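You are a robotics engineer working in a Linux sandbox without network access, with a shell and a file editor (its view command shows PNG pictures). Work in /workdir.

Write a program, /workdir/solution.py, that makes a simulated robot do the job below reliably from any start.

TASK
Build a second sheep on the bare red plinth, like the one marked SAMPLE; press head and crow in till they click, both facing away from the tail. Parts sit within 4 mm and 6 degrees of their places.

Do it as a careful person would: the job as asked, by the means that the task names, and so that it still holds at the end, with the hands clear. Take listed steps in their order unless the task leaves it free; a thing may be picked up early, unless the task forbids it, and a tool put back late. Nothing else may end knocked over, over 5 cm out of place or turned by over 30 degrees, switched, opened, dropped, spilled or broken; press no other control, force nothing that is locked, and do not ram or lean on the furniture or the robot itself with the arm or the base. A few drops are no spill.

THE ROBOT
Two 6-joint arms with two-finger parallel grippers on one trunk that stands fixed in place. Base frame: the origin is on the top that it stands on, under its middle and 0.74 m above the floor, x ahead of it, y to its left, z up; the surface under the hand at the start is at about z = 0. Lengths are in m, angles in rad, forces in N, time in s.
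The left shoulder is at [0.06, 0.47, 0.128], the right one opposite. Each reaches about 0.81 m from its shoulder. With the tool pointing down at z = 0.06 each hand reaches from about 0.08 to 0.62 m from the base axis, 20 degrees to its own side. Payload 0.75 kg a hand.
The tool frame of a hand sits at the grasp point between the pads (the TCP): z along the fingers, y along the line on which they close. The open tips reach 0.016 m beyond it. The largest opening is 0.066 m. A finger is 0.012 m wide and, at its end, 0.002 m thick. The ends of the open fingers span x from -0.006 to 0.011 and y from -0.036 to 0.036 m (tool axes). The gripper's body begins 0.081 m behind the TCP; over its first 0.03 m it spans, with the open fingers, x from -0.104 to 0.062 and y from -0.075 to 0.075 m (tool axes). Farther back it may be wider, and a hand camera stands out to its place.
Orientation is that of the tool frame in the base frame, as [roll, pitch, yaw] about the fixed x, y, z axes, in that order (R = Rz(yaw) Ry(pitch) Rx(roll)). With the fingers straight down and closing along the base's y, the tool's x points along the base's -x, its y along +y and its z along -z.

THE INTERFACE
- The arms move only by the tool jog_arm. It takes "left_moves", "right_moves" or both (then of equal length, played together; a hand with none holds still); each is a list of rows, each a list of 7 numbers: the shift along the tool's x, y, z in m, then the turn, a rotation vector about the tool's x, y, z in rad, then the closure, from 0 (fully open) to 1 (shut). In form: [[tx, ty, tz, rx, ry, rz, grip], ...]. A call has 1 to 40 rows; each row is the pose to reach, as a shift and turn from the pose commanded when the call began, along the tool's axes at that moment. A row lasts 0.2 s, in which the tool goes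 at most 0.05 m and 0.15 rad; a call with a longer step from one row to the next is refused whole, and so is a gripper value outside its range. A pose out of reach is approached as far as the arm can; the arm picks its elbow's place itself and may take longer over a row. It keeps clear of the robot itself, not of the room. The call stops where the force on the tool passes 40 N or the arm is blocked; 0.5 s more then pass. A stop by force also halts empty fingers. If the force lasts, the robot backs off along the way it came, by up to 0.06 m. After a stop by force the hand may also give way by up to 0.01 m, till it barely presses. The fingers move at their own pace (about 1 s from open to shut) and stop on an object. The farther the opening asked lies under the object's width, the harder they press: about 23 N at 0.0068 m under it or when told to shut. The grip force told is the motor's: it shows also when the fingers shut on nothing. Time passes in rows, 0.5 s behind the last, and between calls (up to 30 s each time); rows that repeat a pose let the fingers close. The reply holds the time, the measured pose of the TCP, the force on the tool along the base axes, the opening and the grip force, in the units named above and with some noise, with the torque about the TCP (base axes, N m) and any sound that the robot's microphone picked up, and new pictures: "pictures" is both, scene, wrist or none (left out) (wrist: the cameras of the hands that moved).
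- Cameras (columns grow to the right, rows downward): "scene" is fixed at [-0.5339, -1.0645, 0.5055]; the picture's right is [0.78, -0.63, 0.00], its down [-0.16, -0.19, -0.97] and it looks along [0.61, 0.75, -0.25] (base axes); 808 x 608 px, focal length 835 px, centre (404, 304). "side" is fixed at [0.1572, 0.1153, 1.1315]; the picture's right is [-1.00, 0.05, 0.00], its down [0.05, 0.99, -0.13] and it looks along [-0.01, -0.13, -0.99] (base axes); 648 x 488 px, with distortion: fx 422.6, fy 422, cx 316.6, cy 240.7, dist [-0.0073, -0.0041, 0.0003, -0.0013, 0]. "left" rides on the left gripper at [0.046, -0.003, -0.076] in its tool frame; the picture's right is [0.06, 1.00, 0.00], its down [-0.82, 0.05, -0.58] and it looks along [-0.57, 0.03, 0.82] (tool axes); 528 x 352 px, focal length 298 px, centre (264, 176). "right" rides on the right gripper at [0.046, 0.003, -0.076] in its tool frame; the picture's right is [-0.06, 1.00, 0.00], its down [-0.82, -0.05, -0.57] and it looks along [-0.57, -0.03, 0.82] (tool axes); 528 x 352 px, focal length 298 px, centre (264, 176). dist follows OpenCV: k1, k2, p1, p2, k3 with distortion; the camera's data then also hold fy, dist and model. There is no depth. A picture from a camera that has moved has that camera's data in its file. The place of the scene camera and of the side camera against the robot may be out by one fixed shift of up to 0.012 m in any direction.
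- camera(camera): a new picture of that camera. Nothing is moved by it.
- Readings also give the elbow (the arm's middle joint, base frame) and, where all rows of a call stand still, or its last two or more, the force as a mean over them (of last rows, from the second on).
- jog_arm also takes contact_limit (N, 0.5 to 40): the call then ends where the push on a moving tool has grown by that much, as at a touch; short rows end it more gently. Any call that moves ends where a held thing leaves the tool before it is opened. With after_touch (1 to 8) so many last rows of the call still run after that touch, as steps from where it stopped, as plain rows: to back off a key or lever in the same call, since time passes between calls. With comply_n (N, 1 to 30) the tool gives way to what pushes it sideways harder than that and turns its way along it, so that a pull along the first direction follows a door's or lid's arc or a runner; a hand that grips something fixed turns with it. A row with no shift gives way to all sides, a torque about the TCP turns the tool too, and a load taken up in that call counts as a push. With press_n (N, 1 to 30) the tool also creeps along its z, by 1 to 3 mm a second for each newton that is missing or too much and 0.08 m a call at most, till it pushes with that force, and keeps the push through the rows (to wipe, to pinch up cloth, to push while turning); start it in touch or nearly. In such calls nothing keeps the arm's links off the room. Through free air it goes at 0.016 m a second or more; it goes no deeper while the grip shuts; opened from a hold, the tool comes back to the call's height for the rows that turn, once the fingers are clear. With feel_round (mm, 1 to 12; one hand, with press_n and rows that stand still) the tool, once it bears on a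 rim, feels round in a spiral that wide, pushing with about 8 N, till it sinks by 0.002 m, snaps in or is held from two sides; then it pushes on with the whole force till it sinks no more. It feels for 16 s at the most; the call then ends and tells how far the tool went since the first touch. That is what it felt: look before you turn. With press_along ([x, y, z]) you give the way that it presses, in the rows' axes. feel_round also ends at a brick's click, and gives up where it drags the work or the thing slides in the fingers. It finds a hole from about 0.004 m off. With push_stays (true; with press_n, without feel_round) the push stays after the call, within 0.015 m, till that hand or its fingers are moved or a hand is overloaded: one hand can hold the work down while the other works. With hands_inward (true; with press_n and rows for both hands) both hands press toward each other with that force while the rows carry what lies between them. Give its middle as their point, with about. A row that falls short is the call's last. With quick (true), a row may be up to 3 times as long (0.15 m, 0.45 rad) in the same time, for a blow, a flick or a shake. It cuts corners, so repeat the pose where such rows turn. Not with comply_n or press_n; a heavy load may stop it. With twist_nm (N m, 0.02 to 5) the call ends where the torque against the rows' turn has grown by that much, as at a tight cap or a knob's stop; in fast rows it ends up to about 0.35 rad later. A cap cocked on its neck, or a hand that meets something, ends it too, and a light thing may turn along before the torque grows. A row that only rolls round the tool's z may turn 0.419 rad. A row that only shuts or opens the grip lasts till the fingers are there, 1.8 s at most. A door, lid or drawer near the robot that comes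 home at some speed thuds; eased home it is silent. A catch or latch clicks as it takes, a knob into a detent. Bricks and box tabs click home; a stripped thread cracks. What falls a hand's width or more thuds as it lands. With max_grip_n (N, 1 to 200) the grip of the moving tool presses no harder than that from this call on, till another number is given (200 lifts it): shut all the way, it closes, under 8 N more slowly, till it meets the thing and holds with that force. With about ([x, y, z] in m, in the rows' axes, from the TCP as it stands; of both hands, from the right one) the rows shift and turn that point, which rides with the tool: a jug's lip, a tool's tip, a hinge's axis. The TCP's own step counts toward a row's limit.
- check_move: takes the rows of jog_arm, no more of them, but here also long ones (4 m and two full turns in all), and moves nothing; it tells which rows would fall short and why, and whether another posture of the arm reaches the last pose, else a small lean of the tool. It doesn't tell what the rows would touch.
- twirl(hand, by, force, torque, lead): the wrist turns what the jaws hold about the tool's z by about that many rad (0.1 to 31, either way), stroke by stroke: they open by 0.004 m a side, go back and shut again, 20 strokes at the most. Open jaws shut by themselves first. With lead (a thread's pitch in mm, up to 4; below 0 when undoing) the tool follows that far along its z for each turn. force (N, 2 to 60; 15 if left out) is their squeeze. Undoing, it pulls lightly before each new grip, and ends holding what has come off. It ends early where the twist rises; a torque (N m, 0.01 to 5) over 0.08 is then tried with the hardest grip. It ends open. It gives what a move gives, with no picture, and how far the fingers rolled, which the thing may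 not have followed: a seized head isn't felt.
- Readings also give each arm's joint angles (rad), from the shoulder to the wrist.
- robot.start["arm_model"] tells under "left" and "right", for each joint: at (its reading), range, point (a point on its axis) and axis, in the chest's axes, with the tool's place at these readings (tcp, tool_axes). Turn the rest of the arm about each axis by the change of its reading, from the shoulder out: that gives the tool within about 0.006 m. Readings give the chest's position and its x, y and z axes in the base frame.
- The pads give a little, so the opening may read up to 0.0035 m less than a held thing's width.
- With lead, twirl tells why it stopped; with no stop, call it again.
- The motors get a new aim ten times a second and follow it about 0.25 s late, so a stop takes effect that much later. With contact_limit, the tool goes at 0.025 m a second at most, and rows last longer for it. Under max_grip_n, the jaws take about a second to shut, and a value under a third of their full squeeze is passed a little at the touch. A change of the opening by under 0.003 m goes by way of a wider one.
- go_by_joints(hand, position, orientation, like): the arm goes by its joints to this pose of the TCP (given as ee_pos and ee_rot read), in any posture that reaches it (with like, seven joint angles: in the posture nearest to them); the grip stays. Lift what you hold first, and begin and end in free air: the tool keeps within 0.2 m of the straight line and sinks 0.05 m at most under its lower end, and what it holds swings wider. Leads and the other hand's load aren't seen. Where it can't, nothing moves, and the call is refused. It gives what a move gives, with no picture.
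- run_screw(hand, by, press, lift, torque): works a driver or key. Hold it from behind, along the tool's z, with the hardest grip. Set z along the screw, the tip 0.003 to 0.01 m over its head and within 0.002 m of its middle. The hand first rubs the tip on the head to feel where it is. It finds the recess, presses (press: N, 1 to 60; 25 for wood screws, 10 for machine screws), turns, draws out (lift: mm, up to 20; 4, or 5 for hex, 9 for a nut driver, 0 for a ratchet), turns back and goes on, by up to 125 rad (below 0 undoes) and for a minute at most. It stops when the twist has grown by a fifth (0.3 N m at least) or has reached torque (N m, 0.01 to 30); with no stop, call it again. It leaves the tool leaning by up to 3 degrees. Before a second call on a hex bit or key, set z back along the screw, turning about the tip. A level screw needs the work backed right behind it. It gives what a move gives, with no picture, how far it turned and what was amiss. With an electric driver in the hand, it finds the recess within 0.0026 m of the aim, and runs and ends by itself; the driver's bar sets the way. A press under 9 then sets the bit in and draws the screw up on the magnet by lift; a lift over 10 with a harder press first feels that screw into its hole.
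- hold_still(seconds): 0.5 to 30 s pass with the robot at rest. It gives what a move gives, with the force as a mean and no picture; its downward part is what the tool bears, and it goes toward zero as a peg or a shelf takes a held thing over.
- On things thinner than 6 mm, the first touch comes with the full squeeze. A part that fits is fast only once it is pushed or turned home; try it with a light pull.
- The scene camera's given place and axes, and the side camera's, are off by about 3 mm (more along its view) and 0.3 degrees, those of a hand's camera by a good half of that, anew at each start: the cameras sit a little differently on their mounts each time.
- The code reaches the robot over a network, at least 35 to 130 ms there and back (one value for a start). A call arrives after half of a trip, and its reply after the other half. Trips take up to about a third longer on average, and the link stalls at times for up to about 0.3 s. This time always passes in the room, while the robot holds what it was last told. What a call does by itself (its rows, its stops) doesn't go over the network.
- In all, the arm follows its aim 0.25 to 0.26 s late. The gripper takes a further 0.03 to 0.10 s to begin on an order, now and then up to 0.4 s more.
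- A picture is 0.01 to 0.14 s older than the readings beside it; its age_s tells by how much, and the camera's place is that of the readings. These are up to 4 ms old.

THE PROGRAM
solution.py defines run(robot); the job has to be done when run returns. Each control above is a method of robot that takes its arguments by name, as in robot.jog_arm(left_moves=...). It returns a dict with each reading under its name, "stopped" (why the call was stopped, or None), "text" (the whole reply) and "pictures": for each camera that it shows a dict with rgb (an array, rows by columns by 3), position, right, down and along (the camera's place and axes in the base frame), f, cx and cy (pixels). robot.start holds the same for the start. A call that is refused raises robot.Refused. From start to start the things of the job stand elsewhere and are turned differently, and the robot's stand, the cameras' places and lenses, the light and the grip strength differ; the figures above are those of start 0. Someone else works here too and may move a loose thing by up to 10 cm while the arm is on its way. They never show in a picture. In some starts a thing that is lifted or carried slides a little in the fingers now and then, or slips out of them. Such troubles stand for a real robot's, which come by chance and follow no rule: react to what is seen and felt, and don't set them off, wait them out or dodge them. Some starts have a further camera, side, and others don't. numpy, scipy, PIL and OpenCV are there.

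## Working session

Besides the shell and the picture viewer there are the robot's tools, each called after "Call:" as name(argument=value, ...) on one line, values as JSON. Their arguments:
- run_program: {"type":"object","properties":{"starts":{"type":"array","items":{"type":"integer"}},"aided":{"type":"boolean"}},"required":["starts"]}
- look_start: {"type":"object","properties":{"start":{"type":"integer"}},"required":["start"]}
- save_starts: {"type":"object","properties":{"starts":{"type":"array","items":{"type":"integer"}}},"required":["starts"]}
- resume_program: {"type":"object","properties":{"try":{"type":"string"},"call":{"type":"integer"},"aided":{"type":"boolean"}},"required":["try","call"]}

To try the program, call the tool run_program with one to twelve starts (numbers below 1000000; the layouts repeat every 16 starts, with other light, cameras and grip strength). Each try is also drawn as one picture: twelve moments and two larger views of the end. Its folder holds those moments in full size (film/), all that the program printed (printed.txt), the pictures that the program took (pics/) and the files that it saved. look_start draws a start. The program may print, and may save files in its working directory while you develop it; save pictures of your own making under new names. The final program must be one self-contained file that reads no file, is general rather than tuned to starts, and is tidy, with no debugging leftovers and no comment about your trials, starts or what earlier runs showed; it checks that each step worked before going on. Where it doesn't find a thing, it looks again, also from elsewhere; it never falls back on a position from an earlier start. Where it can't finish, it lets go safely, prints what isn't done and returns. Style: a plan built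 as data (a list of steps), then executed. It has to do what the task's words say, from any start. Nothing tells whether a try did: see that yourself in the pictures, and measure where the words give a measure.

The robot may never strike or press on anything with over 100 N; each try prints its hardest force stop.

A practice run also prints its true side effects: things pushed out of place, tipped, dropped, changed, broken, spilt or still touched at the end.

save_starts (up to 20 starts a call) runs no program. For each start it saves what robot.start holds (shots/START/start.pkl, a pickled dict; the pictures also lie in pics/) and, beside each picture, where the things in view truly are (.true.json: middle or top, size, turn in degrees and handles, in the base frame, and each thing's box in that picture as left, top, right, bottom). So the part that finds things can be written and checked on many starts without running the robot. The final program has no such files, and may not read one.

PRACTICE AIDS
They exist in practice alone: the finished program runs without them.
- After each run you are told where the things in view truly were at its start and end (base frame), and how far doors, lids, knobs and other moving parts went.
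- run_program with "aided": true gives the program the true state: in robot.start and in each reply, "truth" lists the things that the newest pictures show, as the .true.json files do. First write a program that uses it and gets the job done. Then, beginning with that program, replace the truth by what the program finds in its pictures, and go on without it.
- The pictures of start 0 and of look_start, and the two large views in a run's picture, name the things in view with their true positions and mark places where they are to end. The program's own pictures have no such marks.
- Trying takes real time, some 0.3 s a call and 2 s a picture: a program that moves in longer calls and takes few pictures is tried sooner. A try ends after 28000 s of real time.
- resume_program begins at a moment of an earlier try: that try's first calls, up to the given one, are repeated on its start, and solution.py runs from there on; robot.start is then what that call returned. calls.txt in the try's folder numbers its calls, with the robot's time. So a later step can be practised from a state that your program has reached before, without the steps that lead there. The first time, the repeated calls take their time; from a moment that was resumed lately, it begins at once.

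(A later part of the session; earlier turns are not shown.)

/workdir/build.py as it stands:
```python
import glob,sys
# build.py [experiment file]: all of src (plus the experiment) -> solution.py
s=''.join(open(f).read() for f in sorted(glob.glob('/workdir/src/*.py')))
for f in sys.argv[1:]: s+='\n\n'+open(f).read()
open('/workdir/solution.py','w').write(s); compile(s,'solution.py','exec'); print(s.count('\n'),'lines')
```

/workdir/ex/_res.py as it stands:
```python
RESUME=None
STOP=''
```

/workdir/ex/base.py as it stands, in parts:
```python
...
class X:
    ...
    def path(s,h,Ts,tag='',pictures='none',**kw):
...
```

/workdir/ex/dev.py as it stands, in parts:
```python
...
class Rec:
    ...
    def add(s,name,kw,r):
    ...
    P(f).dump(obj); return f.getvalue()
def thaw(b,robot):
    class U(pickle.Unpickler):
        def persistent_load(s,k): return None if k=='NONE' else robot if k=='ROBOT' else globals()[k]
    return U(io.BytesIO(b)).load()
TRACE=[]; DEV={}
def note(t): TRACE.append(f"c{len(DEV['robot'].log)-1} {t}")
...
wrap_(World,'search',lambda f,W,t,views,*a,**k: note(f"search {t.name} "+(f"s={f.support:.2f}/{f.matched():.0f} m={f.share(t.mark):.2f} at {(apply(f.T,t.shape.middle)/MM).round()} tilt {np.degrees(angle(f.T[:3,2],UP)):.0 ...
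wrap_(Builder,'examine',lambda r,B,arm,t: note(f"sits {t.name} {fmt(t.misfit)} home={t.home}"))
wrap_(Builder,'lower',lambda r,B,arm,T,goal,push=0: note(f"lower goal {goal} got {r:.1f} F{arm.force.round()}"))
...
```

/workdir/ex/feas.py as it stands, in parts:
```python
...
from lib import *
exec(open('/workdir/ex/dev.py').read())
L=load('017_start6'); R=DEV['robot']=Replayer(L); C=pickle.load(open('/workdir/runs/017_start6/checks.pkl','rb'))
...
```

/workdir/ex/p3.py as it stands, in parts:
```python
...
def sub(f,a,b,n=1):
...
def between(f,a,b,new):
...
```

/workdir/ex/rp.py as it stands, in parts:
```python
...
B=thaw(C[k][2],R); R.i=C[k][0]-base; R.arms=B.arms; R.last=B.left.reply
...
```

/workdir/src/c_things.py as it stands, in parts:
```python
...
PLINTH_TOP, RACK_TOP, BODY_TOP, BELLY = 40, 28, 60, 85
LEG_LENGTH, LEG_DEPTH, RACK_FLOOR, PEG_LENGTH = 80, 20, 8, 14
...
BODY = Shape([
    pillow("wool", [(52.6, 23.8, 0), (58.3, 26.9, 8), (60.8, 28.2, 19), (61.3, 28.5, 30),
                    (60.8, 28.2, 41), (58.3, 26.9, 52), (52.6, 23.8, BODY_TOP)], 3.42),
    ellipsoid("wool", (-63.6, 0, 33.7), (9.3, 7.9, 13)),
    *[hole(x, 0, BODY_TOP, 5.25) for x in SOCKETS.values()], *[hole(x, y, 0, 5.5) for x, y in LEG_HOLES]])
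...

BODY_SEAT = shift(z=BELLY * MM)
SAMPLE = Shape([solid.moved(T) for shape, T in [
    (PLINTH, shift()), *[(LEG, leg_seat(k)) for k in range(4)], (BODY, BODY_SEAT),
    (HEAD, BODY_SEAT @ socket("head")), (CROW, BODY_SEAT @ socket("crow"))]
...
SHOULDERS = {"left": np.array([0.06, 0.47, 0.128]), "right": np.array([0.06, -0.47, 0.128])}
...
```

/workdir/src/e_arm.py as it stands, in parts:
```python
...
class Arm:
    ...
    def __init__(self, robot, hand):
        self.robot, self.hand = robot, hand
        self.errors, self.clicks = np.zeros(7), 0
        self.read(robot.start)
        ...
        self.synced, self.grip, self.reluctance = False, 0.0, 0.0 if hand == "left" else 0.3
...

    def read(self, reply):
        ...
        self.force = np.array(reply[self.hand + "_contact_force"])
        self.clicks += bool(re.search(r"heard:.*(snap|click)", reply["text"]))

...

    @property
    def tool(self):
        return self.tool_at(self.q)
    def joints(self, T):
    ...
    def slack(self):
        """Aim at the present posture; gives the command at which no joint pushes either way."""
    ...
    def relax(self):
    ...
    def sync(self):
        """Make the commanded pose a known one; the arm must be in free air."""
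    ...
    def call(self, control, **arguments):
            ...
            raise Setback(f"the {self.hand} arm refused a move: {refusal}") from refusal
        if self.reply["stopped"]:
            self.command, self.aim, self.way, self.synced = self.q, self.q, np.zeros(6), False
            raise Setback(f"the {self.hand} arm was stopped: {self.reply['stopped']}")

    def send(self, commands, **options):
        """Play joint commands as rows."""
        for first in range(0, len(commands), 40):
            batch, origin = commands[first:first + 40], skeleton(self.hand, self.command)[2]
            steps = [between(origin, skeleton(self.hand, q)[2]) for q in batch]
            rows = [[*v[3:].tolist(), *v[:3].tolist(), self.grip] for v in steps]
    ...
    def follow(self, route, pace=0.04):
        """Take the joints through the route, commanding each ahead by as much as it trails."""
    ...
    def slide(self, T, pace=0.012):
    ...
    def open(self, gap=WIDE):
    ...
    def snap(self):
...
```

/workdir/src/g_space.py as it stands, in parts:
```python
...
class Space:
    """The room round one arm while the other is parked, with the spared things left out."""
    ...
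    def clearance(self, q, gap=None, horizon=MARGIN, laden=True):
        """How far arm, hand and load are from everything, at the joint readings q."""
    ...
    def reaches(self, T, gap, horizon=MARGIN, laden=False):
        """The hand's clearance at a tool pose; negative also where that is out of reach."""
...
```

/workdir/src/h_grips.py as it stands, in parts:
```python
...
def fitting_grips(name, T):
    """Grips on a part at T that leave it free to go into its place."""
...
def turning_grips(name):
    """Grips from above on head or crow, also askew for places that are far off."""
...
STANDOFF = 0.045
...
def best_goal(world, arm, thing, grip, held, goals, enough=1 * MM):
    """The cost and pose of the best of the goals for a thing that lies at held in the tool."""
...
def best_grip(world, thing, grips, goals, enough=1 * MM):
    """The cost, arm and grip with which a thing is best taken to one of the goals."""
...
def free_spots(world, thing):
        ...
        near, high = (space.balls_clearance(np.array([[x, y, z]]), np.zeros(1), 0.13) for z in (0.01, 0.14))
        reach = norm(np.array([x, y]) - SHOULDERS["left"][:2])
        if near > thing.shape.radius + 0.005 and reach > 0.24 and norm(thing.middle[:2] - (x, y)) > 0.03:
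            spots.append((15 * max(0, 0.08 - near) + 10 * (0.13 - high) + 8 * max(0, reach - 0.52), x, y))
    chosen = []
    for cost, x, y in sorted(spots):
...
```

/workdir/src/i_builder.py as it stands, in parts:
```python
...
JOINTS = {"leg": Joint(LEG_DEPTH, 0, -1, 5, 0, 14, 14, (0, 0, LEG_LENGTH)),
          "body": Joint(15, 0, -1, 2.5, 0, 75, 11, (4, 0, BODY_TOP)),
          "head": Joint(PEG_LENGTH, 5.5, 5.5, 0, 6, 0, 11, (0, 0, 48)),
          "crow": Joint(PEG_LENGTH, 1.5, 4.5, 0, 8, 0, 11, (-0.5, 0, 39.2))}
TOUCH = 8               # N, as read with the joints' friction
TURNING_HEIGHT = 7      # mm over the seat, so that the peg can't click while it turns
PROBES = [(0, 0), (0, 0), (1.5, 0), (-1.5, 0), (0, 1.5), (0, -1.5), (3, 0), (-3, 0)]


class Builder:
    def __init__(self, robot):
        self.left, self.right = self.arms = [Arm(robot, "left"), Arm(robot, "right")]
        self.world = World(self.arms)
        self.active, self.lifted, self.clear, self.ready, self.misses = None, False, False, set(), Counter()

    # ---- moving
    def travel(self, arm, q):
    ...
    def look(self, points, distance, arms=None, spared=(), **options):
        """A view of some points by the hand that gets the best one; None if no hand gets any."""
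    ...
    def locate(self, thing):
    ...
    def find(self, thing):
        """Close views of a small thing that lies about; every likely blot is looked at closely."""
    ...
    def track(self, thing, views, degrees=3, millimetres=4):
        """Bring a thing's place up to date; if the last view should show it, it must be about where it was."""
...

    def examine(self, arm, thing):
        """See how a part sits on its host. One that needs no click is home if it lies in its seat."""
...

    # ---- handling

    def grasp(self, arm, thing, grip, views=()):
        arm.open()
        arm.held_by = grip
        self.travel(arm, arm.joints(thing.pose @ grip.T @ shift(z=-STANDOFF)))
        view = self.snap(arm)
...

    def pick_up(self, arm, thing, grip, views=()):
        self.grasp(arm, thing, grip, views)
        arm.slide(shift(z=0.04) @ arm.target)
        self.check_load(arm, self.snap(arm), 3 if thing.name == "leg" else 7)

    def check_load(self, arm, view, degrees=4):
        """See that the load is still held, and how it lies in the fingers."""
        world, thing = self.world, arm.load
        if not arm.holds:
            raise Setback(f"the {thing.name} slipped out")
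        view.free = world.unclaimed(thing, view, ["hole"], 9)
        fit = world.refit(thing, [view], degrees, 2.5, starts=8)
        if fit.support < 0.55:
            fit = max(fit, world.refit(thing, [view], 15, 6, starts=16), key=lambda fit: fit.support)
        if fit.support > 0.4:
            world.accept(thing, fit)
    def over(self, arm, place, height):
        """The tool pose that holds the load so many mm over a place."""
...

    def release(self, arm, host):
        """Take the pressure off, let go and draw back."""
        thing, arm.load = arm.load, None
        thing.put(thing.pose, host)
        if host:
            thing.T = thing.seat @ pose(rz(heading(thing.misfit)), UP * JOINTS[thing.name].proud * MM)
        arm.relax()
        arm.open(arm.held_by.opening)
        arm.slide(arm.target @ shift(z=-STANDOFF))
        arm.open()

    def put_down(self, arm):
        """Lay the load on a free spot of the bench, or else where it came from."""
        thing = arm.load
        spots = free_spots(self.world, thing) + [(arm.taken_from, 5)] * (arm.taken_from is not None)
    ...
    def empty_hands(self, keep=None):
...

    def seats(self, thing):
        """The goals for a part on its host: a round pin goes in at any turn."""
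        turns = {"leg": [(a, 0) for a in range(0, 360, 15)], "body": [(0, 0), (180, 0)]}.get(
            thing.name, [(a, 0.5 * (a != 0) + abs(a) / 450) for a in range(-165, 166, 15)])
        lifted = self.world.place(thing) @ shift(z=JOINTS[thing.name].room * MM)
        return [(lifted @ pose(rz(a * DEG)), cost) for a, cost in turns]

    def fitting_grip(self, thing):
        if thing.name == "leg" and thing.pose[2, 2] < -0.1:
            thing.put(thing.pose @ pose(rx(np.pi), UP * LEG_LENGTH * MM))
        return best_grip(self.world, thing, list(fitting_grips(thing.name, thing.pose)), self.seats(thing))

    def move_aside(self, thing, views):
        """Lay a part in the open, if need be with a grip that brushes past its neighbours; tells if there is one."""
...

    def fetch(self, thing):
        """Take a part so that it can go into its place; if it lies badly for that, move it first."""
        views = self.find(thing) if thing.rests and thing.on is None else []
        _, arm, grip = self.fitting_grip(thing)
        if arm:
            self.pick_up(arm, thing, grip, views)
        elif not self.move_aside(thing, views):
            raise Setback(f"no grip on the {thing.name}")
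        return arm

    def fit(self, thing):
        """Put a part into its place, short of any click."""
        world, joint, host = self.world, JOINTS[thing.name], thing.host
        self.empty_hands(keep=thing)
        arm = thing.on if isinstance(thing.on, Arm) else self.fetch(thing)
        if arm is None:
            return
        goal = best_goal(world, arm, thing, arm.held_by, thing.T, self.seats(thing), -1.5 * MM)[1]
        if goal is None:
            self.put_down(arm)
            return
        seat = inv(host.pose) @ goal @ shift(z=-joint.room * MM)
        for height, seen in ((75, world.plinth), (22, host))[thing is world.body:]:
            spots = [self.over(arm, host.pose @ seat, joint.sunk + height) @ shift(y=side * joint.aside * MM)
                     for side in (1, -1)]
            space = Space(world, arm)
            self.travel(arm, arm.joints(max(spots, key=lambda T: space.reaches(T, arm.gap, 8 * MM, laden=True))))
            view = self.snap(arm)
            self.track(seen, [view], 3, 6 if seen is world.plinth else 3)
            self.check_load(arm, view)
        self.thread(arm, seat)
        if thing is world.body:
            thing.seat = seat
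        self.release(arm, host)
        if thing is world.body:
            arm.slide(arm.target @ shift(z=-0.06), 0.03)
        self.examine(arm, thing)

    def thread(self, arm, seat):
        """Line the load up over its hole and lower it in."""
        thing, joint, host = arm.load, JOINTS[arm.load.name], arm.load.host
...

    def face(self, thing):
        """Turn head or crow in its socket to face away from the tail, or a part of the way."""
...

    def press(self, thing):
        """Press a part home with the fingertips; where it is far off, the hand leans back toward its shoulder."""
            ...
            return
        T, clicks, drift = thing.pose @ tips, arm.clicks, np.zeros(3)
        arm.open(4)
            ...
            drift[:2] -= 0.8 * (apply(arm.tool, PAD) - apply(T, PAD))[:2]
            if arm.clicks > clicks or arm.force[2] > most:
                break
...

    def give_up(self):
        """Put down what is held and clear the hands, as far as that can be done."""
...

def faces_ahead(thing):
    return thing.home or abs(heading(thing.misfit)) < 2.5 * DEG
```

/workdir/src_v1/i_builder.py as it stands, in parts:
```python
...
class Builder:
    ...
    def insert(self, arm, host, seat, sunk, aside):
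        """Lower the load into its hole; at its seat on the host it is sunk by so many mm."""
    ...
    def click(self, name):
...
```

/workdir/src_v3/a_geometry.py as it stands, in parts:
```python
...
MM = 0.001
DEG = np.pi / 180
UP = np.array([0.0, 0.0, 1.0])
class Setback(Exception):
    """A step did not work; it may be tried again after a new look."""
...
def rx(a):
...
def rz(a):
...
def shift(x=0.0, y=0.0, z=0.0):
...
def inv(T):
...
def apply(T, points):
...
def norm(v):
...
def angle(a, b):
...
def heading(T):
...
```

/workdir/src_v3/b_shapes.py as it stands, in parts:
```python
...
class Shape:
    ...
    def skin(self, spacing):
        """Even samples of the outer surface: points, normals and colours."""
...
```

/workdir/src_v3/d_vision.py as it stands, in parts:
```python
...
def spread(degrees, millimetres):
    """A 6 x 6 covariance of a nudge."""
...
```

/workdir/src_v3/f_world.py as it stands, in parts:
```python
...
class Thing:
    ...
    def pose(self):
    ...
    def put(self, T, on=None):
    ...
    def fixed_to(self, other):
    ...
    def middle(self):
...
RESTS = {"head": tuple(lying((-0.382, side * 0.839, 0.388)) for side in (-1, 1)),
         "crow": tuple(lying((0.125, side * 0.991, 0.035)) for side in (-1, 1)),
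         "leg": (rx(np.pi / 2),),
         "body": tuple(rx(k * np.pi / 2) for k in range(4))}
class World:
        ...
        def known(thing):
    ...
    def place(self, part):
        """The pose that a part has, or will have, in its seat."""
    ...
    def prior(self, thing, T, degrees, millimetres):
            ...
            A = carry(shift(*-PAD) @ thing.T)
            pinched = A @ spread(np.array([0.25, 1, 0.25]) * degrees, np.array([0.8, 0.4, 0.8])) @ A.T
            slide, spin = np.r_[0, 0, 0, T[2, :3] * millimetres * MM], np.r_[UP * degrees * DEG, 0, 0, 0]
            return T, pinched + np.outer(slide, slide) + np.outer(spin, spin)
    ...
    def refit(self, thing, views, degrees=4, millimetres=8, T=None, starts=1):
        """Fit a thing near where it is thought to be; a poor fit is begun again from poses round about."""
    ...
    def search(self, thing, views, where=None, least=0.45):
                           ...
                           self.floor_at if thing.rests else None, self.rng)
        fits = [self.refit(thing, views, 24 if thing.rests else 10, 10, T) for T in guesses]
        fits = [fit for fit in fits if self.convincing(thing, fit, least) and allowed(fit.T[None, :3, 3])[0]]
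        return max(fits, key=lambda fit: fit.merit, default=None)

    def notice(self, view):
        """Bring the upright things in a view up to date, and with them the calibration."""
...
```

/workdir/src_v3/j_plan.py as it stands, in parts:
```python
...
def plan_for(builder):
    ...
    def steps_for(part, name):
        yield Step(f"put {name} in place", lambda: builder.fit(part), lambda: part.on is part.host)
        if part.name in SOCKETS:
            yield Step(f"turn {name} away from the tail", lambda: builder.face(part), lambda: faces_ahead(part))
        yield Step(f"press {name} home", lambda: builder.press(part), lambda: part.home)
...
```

View /workdir/v/a.png

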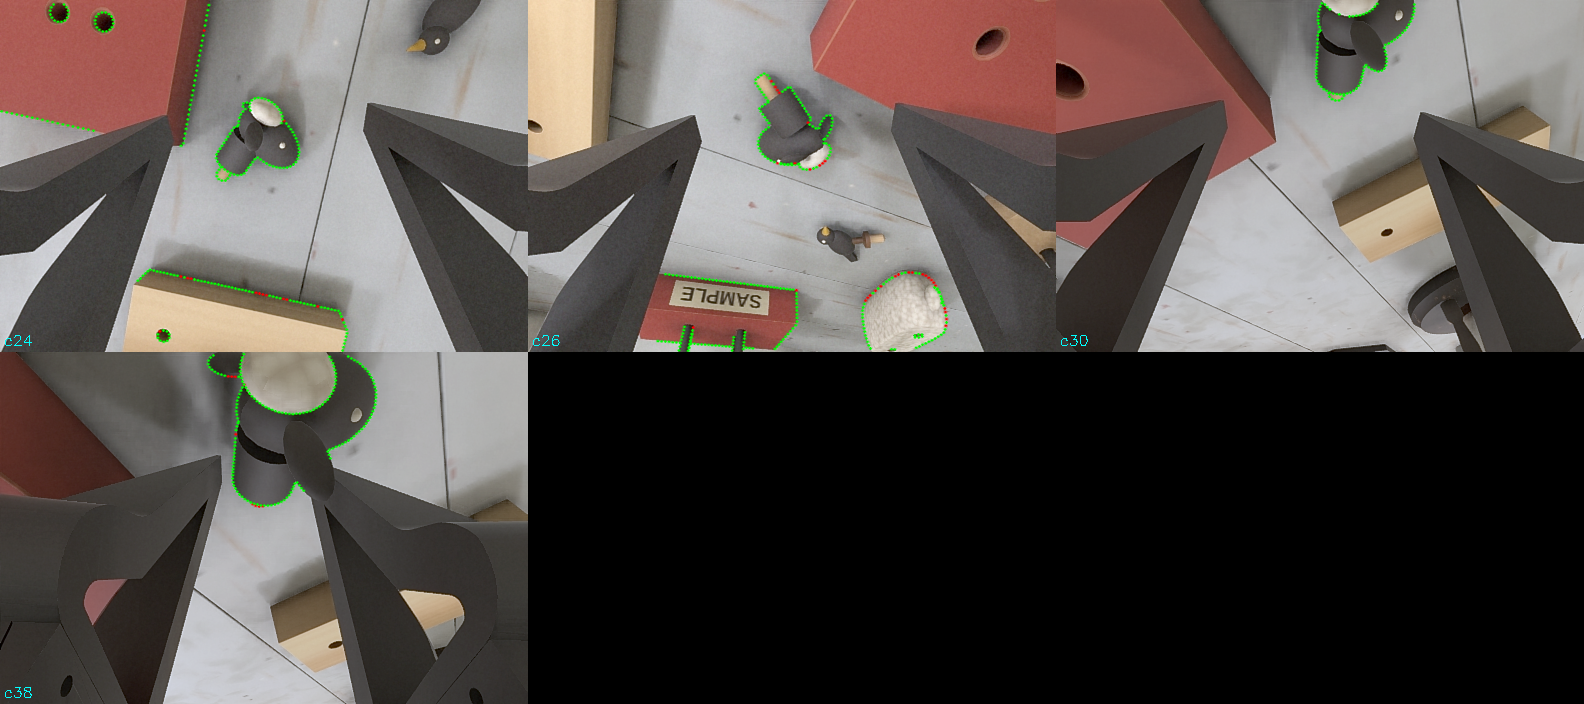

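```bash
cd /workdir
cat > /tmp/p.py <<'E'
import sys; sys.path.insert(0,'/workdir/ex')
from p3 import *
F='i_builder.py'; A='e_arm.py'; W='f_world.py'; G='h_grips.py'
sub(A,'self.errors, self.clicks = np.zeros(7), 0','self.errors, self.clicked = np.zeros(7), False')
sub(A,'self.clicks += bool(','self.clicked |= bool(')
between(A,'        if self.reply["stopped"]:','    def send(','''        if self.reply["stopped"]:
            self.slack()
            self.command, self.synced = self.q, False
            raise Setback(f"the {self.hand} arm was stopped: {self.reply['stopped']}")
        if "out of reach" in self.reply["text"]:
            self.command, self.synced = self.slack(), False
            raise Setback(f"the {self.hand} arm fell short")

''')
sub(A,'''    @property
    def holds(self):''','''    def heave(self, height):
        """Raise the tool a little by the shoulder alone, so that it can't dip first; a click ends it."""
        goal = self.tool[2, 3] + height
        for _ in range(10):
            if self.tool[2, 3] < goal and not self.clicked:
                self.follow([self.aim - np.array([0, 0.3 * DEG, 0, 0, 0, 0])])

    @property
    def holds(self):''')
sub(F,'TURNING_HEIGHT = 7      # mm over the seat, so that the peg can\'t click while it turns\n','')
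sub(F,'TOUCH = 8               # N, as read with the joints\' friction','TOUCH = 8           # N, as read with the joints\' friction')
between(F,'    def examine(self','    # ---- handling','''    def examine(self, thing, view):
        """See how a part sits on its host. One that needs no click is home if it lies in its seat."""
        joint = JOINTS[thing.name]
        self.track(thing.host, [view])
        self.track(thing, [view], 6, 2.5)
        if not in_hole(thing):
            thing.lost = True
            raise Setback(f"the {thing.name} is not in its hole")
        if not joint.proud and thing.misfit[2, 3] < joint.slack * MM and angle(thing.misfit[:3, 2], UP) < 5 * DEG:
            thing.T, thing.home = thing.seat, True

''')
sub(F,'''        arm.held_by = grip
''','''        arm.held_by, arm.clicked = grip, False
''')
between(F,'    def pick_up(self','    def check_load','''    def pick_up(self, arm, thing, grip, views=()):
        socketed = thing.on is self.world.body
        self.grasp(arm, thing, grip, views)
        if socketed:
            arm.heave(0.004)
            if arm.clicked:
                self.release(arm, thing.host)
                raise Setback(f"the {thing.name} clicked before it was turned")
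        arm.slide(shift(z=0.04) @ arm.target)
        self.check_load(arm, self.snap(arm), 3 if thing.name == "leg" else 7)

''')
sub(F,'''        if fit.support < 0.55:
            fit = max(fit, world.refit(thing, [view], 15, 6, starts=16), key=lambda fit: fit.support)
''','''        if fit.support < 0.72:
            slid = world.refit(thing, [view], 12, 7, starts=20)
            fit = slid if slid.support > fit.support + 0.06 else fit
''')
sub(W,'''            pinched = A @ spread(np.array([0.25, 1, 0.25]) * degrees, np.array([0.8, 0.4, 0.8])) @ A.T
''','''            creep = max(0.8, millimetres - 3)
            pinched = A @ spread(np.array([0.25, 1, 0.25]) * degrees, np.array([creep, 0.4, creep])) @ A.T
''')
between(F,'    def release(self','    def put_down','''    def release(self, arm, host):
        """Take the pressure off, let go and draw back."""
        thing, arm.load = arm.load, None
        thing.put(thing.pose, host)
        try:
            arm.relax()
            arm.open(arm.held_by.opening)
            arm.slide(arm.target @ shift(z=-STANDOFF))
            arm.open()
        finally:
            if host:
                settle(thing, arm.clicked)

''')
between(F,'    def seats(self','    def move_aside','''    def seats(self, thing):
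        """The goals for a part on its host: a round pin goes in at any turn, and can be turned later."""
        wrong = 10 if thing in self.placed else 1
        turns = {"leg": [(a, 0) for a in range(0, 360, 15)], "body": [(0, 0), (180, 0)]}.get(
            thing.name, [(a, wrong * (0.5 * (a != 0) + abs(a) / 450)) for a in range(-165, 166, 15)])
        lifted = self.world.place(thing) @ shift(z=JOINTS[thing.name].room * MM)
        return [(lifted @ pose(rz(a * DEG)), cost) for a, cost in turns]

    def fitting_grip(self, thing):
        grips = turning_grips(thing.name) if thing.on is thing.host else fitting_grips(thing.name, thing.pose)
        return best_grip(self.world, thing, list(grips), self.seats(thing))

''')
between(F,'    def fetch(self','    def thread','''    def fetch(self, thing):
        """Take a part so that it can go into its place; if it lies badly for that, move it first."""
        if thing.fixed_to(thing.host):
            raise Setback(f"the {thing.name} is fast")
        views = self.find(thing) if thing.rests and thing.on is None else []
        if thing.name == "leg" and thing.pose[2, 2] < -0.1:
            thing.put(thing.pose @ pose(rx(np.pi), UP * LEG_LENGTH * MM))
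        if views and in_hole(thing):
            settle(thing)
            return None
        _, arm, grip = self.fitting_grip(thing)
        if arm:
            self.pick_up(arm, thing, grip, views)
        elif thing.on is thing.host or not self.move_aside(thing, views):
            raise Setback(f"no grip on the {thing.name}")
        return arm

    def fit(self, thing):
        """Put a part into its place, short of any click. One that faces the wrong way is lifted out and turned."""
        world, joint, host = self.world, JOINTS[thing.name], thing.host
        looks = [(22, host)] if thing is world.body or thing.on is host else [(75, world.plinth), (22, host)]
        self.empty_hands(keep=thing)
        arm = thing.on if isinstance(thing.on, Arm) else self.fetch(thing)
        if arm is None:
            return
        goal = best_goal(world, arm, thing, arm.held_by, thing.T, self.seats(thing), -1.5 * MM)[1]
        if goal is None:
            self.put_down(arm)
            return
        seat = inv(host.pose) @ goal @ shift(z=-joint.room * MM)
        for height, seen in looks:
            spots = [self.over(arm, host.pose @ seat, joint.sunk + height) @ shift(y=side * joint.aside * MM)
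                     for side in (1, -1)]
            space = Space(world, arm)
            self.travel(arm, arm.joints(max(spots, key=lambda T: space.reaches(T, arm.gap, 8 * MM, laden=True))))
            view = self.snap(arm)
            self.track(seen, [view], 3, 6 if seen is world.plinth else 3)
            self.check_load(arm, view)
        self.thread(arm, seat)
        self.placed.add(thing)
        self.release(arm, host)
        view = thing is world.body and self.look(apply(thing.pose, BODY.skin(0.015)[0]), 0.19, [arm], [thing])
        self.examine(thing, view or self.snap(arm))

''')
between(F,'    def face(self','    def press','')
sub(F,'''        self.examine(arm, thing)
        if thing.home or joint.proud''','''        self.examine(thing, self.snap(arm))
        if thing.home or joint.proud''')
sub(F,'T, clicks, drift = thing.pose @ tips, arm.clicks, np.zeros(3)','T, drift, arm.clicked = thing.pose @ tips, np.zeros(3), False')
between(F,'            if arm.clicks > clicks or','    def give_up','''            if arm.clicked or arm.force[2] > most:
                break
        settle(thing, arm.clicked)
        arm.slide(shift(z=0.035) @ T)
        arm.open()
        if not thing.home:
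            self.examine(thing, self.snap(arm))
        if not thing.home:
            raise Setback(f"the {thing.name} did not go home")

    def back_off(self, arm):
        """Get the hand into free air, upward or backward, and make its commanded pose known."""
        space = Space(self.world, arm)
        for _ in range(3):
            if space.clearance(arm.q) < 0.008:
                if arm.load is None and arm.held_by and 6 < arm.gap < arm.held_by.opening:
                    arm.open(arm.held_by.opening)
                ways = [UP] if arm.load else [UP, -arm.tool[:3, 2]]
                way = max(ways, key=lambda way: sum(
                    space.reaches(shift(*way * far) @ arm.tool, arm.gap) for far in (0.01, 0.02, 0.03)))
                arm.slide(shift(*way * 0.03) @ arm.tool)
        if not arm.synced:
            arm.sync()

    def recover(self):
        """After a setback: draw back, and look again for whatever is lost."""
        arm, world = self.active, self.world
        if arm is None:
            return
        if arm.load and not arm.holds:
            thing, arm.load = arm.load, None
            thing.put(shift(z=-thing.bottom) @ thing.pose)
            thing.lost = True
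        self.back_off(arm)
        if arm.load is None:
            arm.open()
        for thing in world.loose + world.legs:
            if thing.lost and thing.host and thing.T is not None:
                thing.put(thing.pose)
                thing.rests, thing.lost = RESTS[thing.name], True
            elif thing.lost:
                self.locate(thing)

''')
between(F,'def faces_ahead',None,'')
sub(F,'''class Builder:
    def __init__''','''def in_hole(part):
    misfit = part.misfit
    square = angle(misfit[:3, 2], UP) < 10 * DEG and (part.name != "body" or abs(misfit[1, 0]) < 0.15)
    return square and norm(misfit[:2, 3]) < 4 * MM and abs(misfit[2, 3]) < (JOINTS[part.name].sunk - 2) * MM


def faces_ahead(part):
    return abs(heading(part.misfit)) < (6 if part.home else 3) * DEG


def settle(part, clicked=False):
    """Take a part to rest in its hole at the turn that it has; the body fits either way round."""
    if part.name == "body" and part.misfit[0, 0] < 0:
        part.seat = part.seat @ pose(rz(np.pi))
    proud = JOINTS[part.name].proud
    turned = pose(rz(heading(part.misfit)), UP * (0 if clicked else proud) * MM)
    part.put(part.host.pose @ part.seat @ turned, part.host)
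    part.home = clicked and proud > 0


class Builder:
    def __init__''')
sub(F,'''        self.active, self.lifted, self.clear, self.ready, self.misses = None, False, False, set(), Counter()
''','''        self.active, self.lifted, self.clear = None, False, False
        self.ready, self.placed, self.misses = set(), set(), Counter()
''')
sub('j_plan.py','lambda: builder.face(part)','lambda: builder.fit(part)')
sub(W,'''        fits = [self.refit(thing, views, 24 if thing.rests else 10, 10, T) for T in guesses]
''','''        fits = [self.refit(thing, views, 24 if thing.rests else 10, 10, T) for T in guesses]
        if fits and thing is self.body:
            best = max(fits, key=lambda fit: fit.merit).T
            fits += [self.refit(thing, views, 5, 3, best @ flip) for flip in BODY_FLIPS[:3 if thing.rests else 1]]
''')
sub('c_things.py','BODY_SEAT = shift(z=BELLY * MM)\n','''BODY_SEAT = shift(z=BELLY * MM)
BODY_FLIPS = [pose(rz(np.pi)), *[pose(half(np.pi), UP * BODY_TOP * MM) for half in (rx, ry)]]
''')
sub(G,'''        reach = norm(np.array([x, y]) - SHOULDERS["left"][:2])
        if near > thing.shape.radius + 0.005 and reach > 0.24 and norm(thing.middle[:2] - (x, y)) > 0.03:
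            spots.append((15 * max(0, 0.08 - near) + 10 * (0.13 - high) + 8 * max(0, reach - 0.52), x, y))
''','''        reach, way = (norm(place[:2] - (x, y)) for place in (SHOULDERS["left"], thing.middle))
        if near > thing.shape.radius + 0.005 and reach > 0.24 and way > 0.03:
            spots.append((15 * max(0, 0.08 - near) + 10 * (0.13 - high) + 8 * max(0, reach - 0.52) + way, x, y))
''')
E
python /tmp/p.py; python - <<'E'
p='/workdir/src/i_builder.py'; s=open(p).read().rstrip('\n')+'\n'; open(p,'w').write(s)
p='/workdir/ex/dev.py'; s=open(p).read()
s=s.replace("lambda r,B,arm,t: note(f\"sits","lambda r,B,t,view: note(f\"sits")
s=s.replace("def thaw(b,robot):","def thaw(b,robot):\n    B=_thaw(b,robot); B.__dict__.setdefault('placed',set())\n    for a in B.arms: a.__dict__.setdefault('clicked',False); a.__dict__.setdefault('taken_from',None)\n    return B\ndef _thaw(b,robot):")
open(p,'w').write(s)
E
python build.py; OMP_NUM_THREADS=1 python ex/rp.py 018_start39 556 577 6 | cut -c1-150;  OMP_NUM_THREADS=1 python ex/rp.py 018_start39 232 248 6 | grep body| cut -c1-150
```

```text
1987 lines
c556 head s=0.75/142 m=0.71 [ 0.2 -0.   0.1] [ 0.  -0.1  0.6]
c557 grasped head gap 20.2
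c559 head* s=0.82/138 m=0.89 [ 0.1  0.8 -0.2] [0.1 0.2 0.3]
c561 plinth s=0.89/91 m=0.71 [ 0.  -0.  -1.1] [ 0.4 -1.3  0.7]
c561 head* s=0.46/60 m=0.30 [-3.   1.5 -0.9] [-0.1  0.1 -1.5]
c561 head* s=0.83/107 m=0.84 [-3.4  1.5 -1.5] [ 1.4  1.5 -2.8]
c563 body s=0.87/76 m=0.76 [ 0.  -0.   1.2] [ 0.3 -1.4  0.8]
c563 head* s=0.35/44 m=0.17 [-2.6  1.6  0.3] [-0.1  0.2 -1.2]
c563 head* s=0.85/105 m=0.79 [-3.5  2.3 -0.2] [ 1.1  1.8 -2.4]
c572 lower goal 8 got 14.8 F[-1.  2. 11.]
c575 plinth s=0.90/87 m=0.67 [ 0.  0. -1.] [ 0.  -1.  -0.7]
c575 head* s=0.85/96 m=0.78 [-0.   0.1  0.1] [ 0.1  0.3 -0.2]
c577 body s=0.88/79 m=0.76 [0.  0.  0.7] [ 0.2 -0.7  0.6]
c577 head* s=0.89/110 m=0.82 [-0.1  0.  -0.1] [-0.1 -0.2  0.1]
c234 search body -
c236 search body -
c238 search body s=0.74/97 m=0.40 at [194.  97.  34.] tilt 88
c242 search body -
c244 search body s=0.87/81 m=0.42 at [196. 101.  25.] tilt 89
c248 search body -
```

```bash
cd /workdir; ls; wc -l src/*.py; cat mk.sh
```

```text
build.py
ex
mk.sh
pics
runs
shots
solution.py
src
src_v1
src_v2
src_v3
start0
t1.py
t2.py
v
  104 src/a_geometry.py
  104 src/b_shapes.py
   89 src/c_things.py
  314 src/d_vision.py
  225 src/e_arm.py
  304 src/f_world.py
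  148 src/g_space.py
  166 src/h_grips.py
  473 src/i_builder.py
   60 src/j_plan.py
 1987 total
#!/bin/bash
# [STOP=text] mk.sh [RUN CHECK]: builds a development solution.py, resuming at a checkpoint if given
cd /workdir
if [ -n "$1" ]; then echo "RESUME=('$1',$2)" > ex/_res.py; python -c "
import pickle; print('resume at call',pickle.load(open('runs/$1/checks.pkl','rb'))[$2][:2])"; else echo "RESUME=None" > ex/_res.py; fi
echo "STOP='$STOP'" >> ex/_res.py
python build.py ex/dev.py ex/_res.py
```

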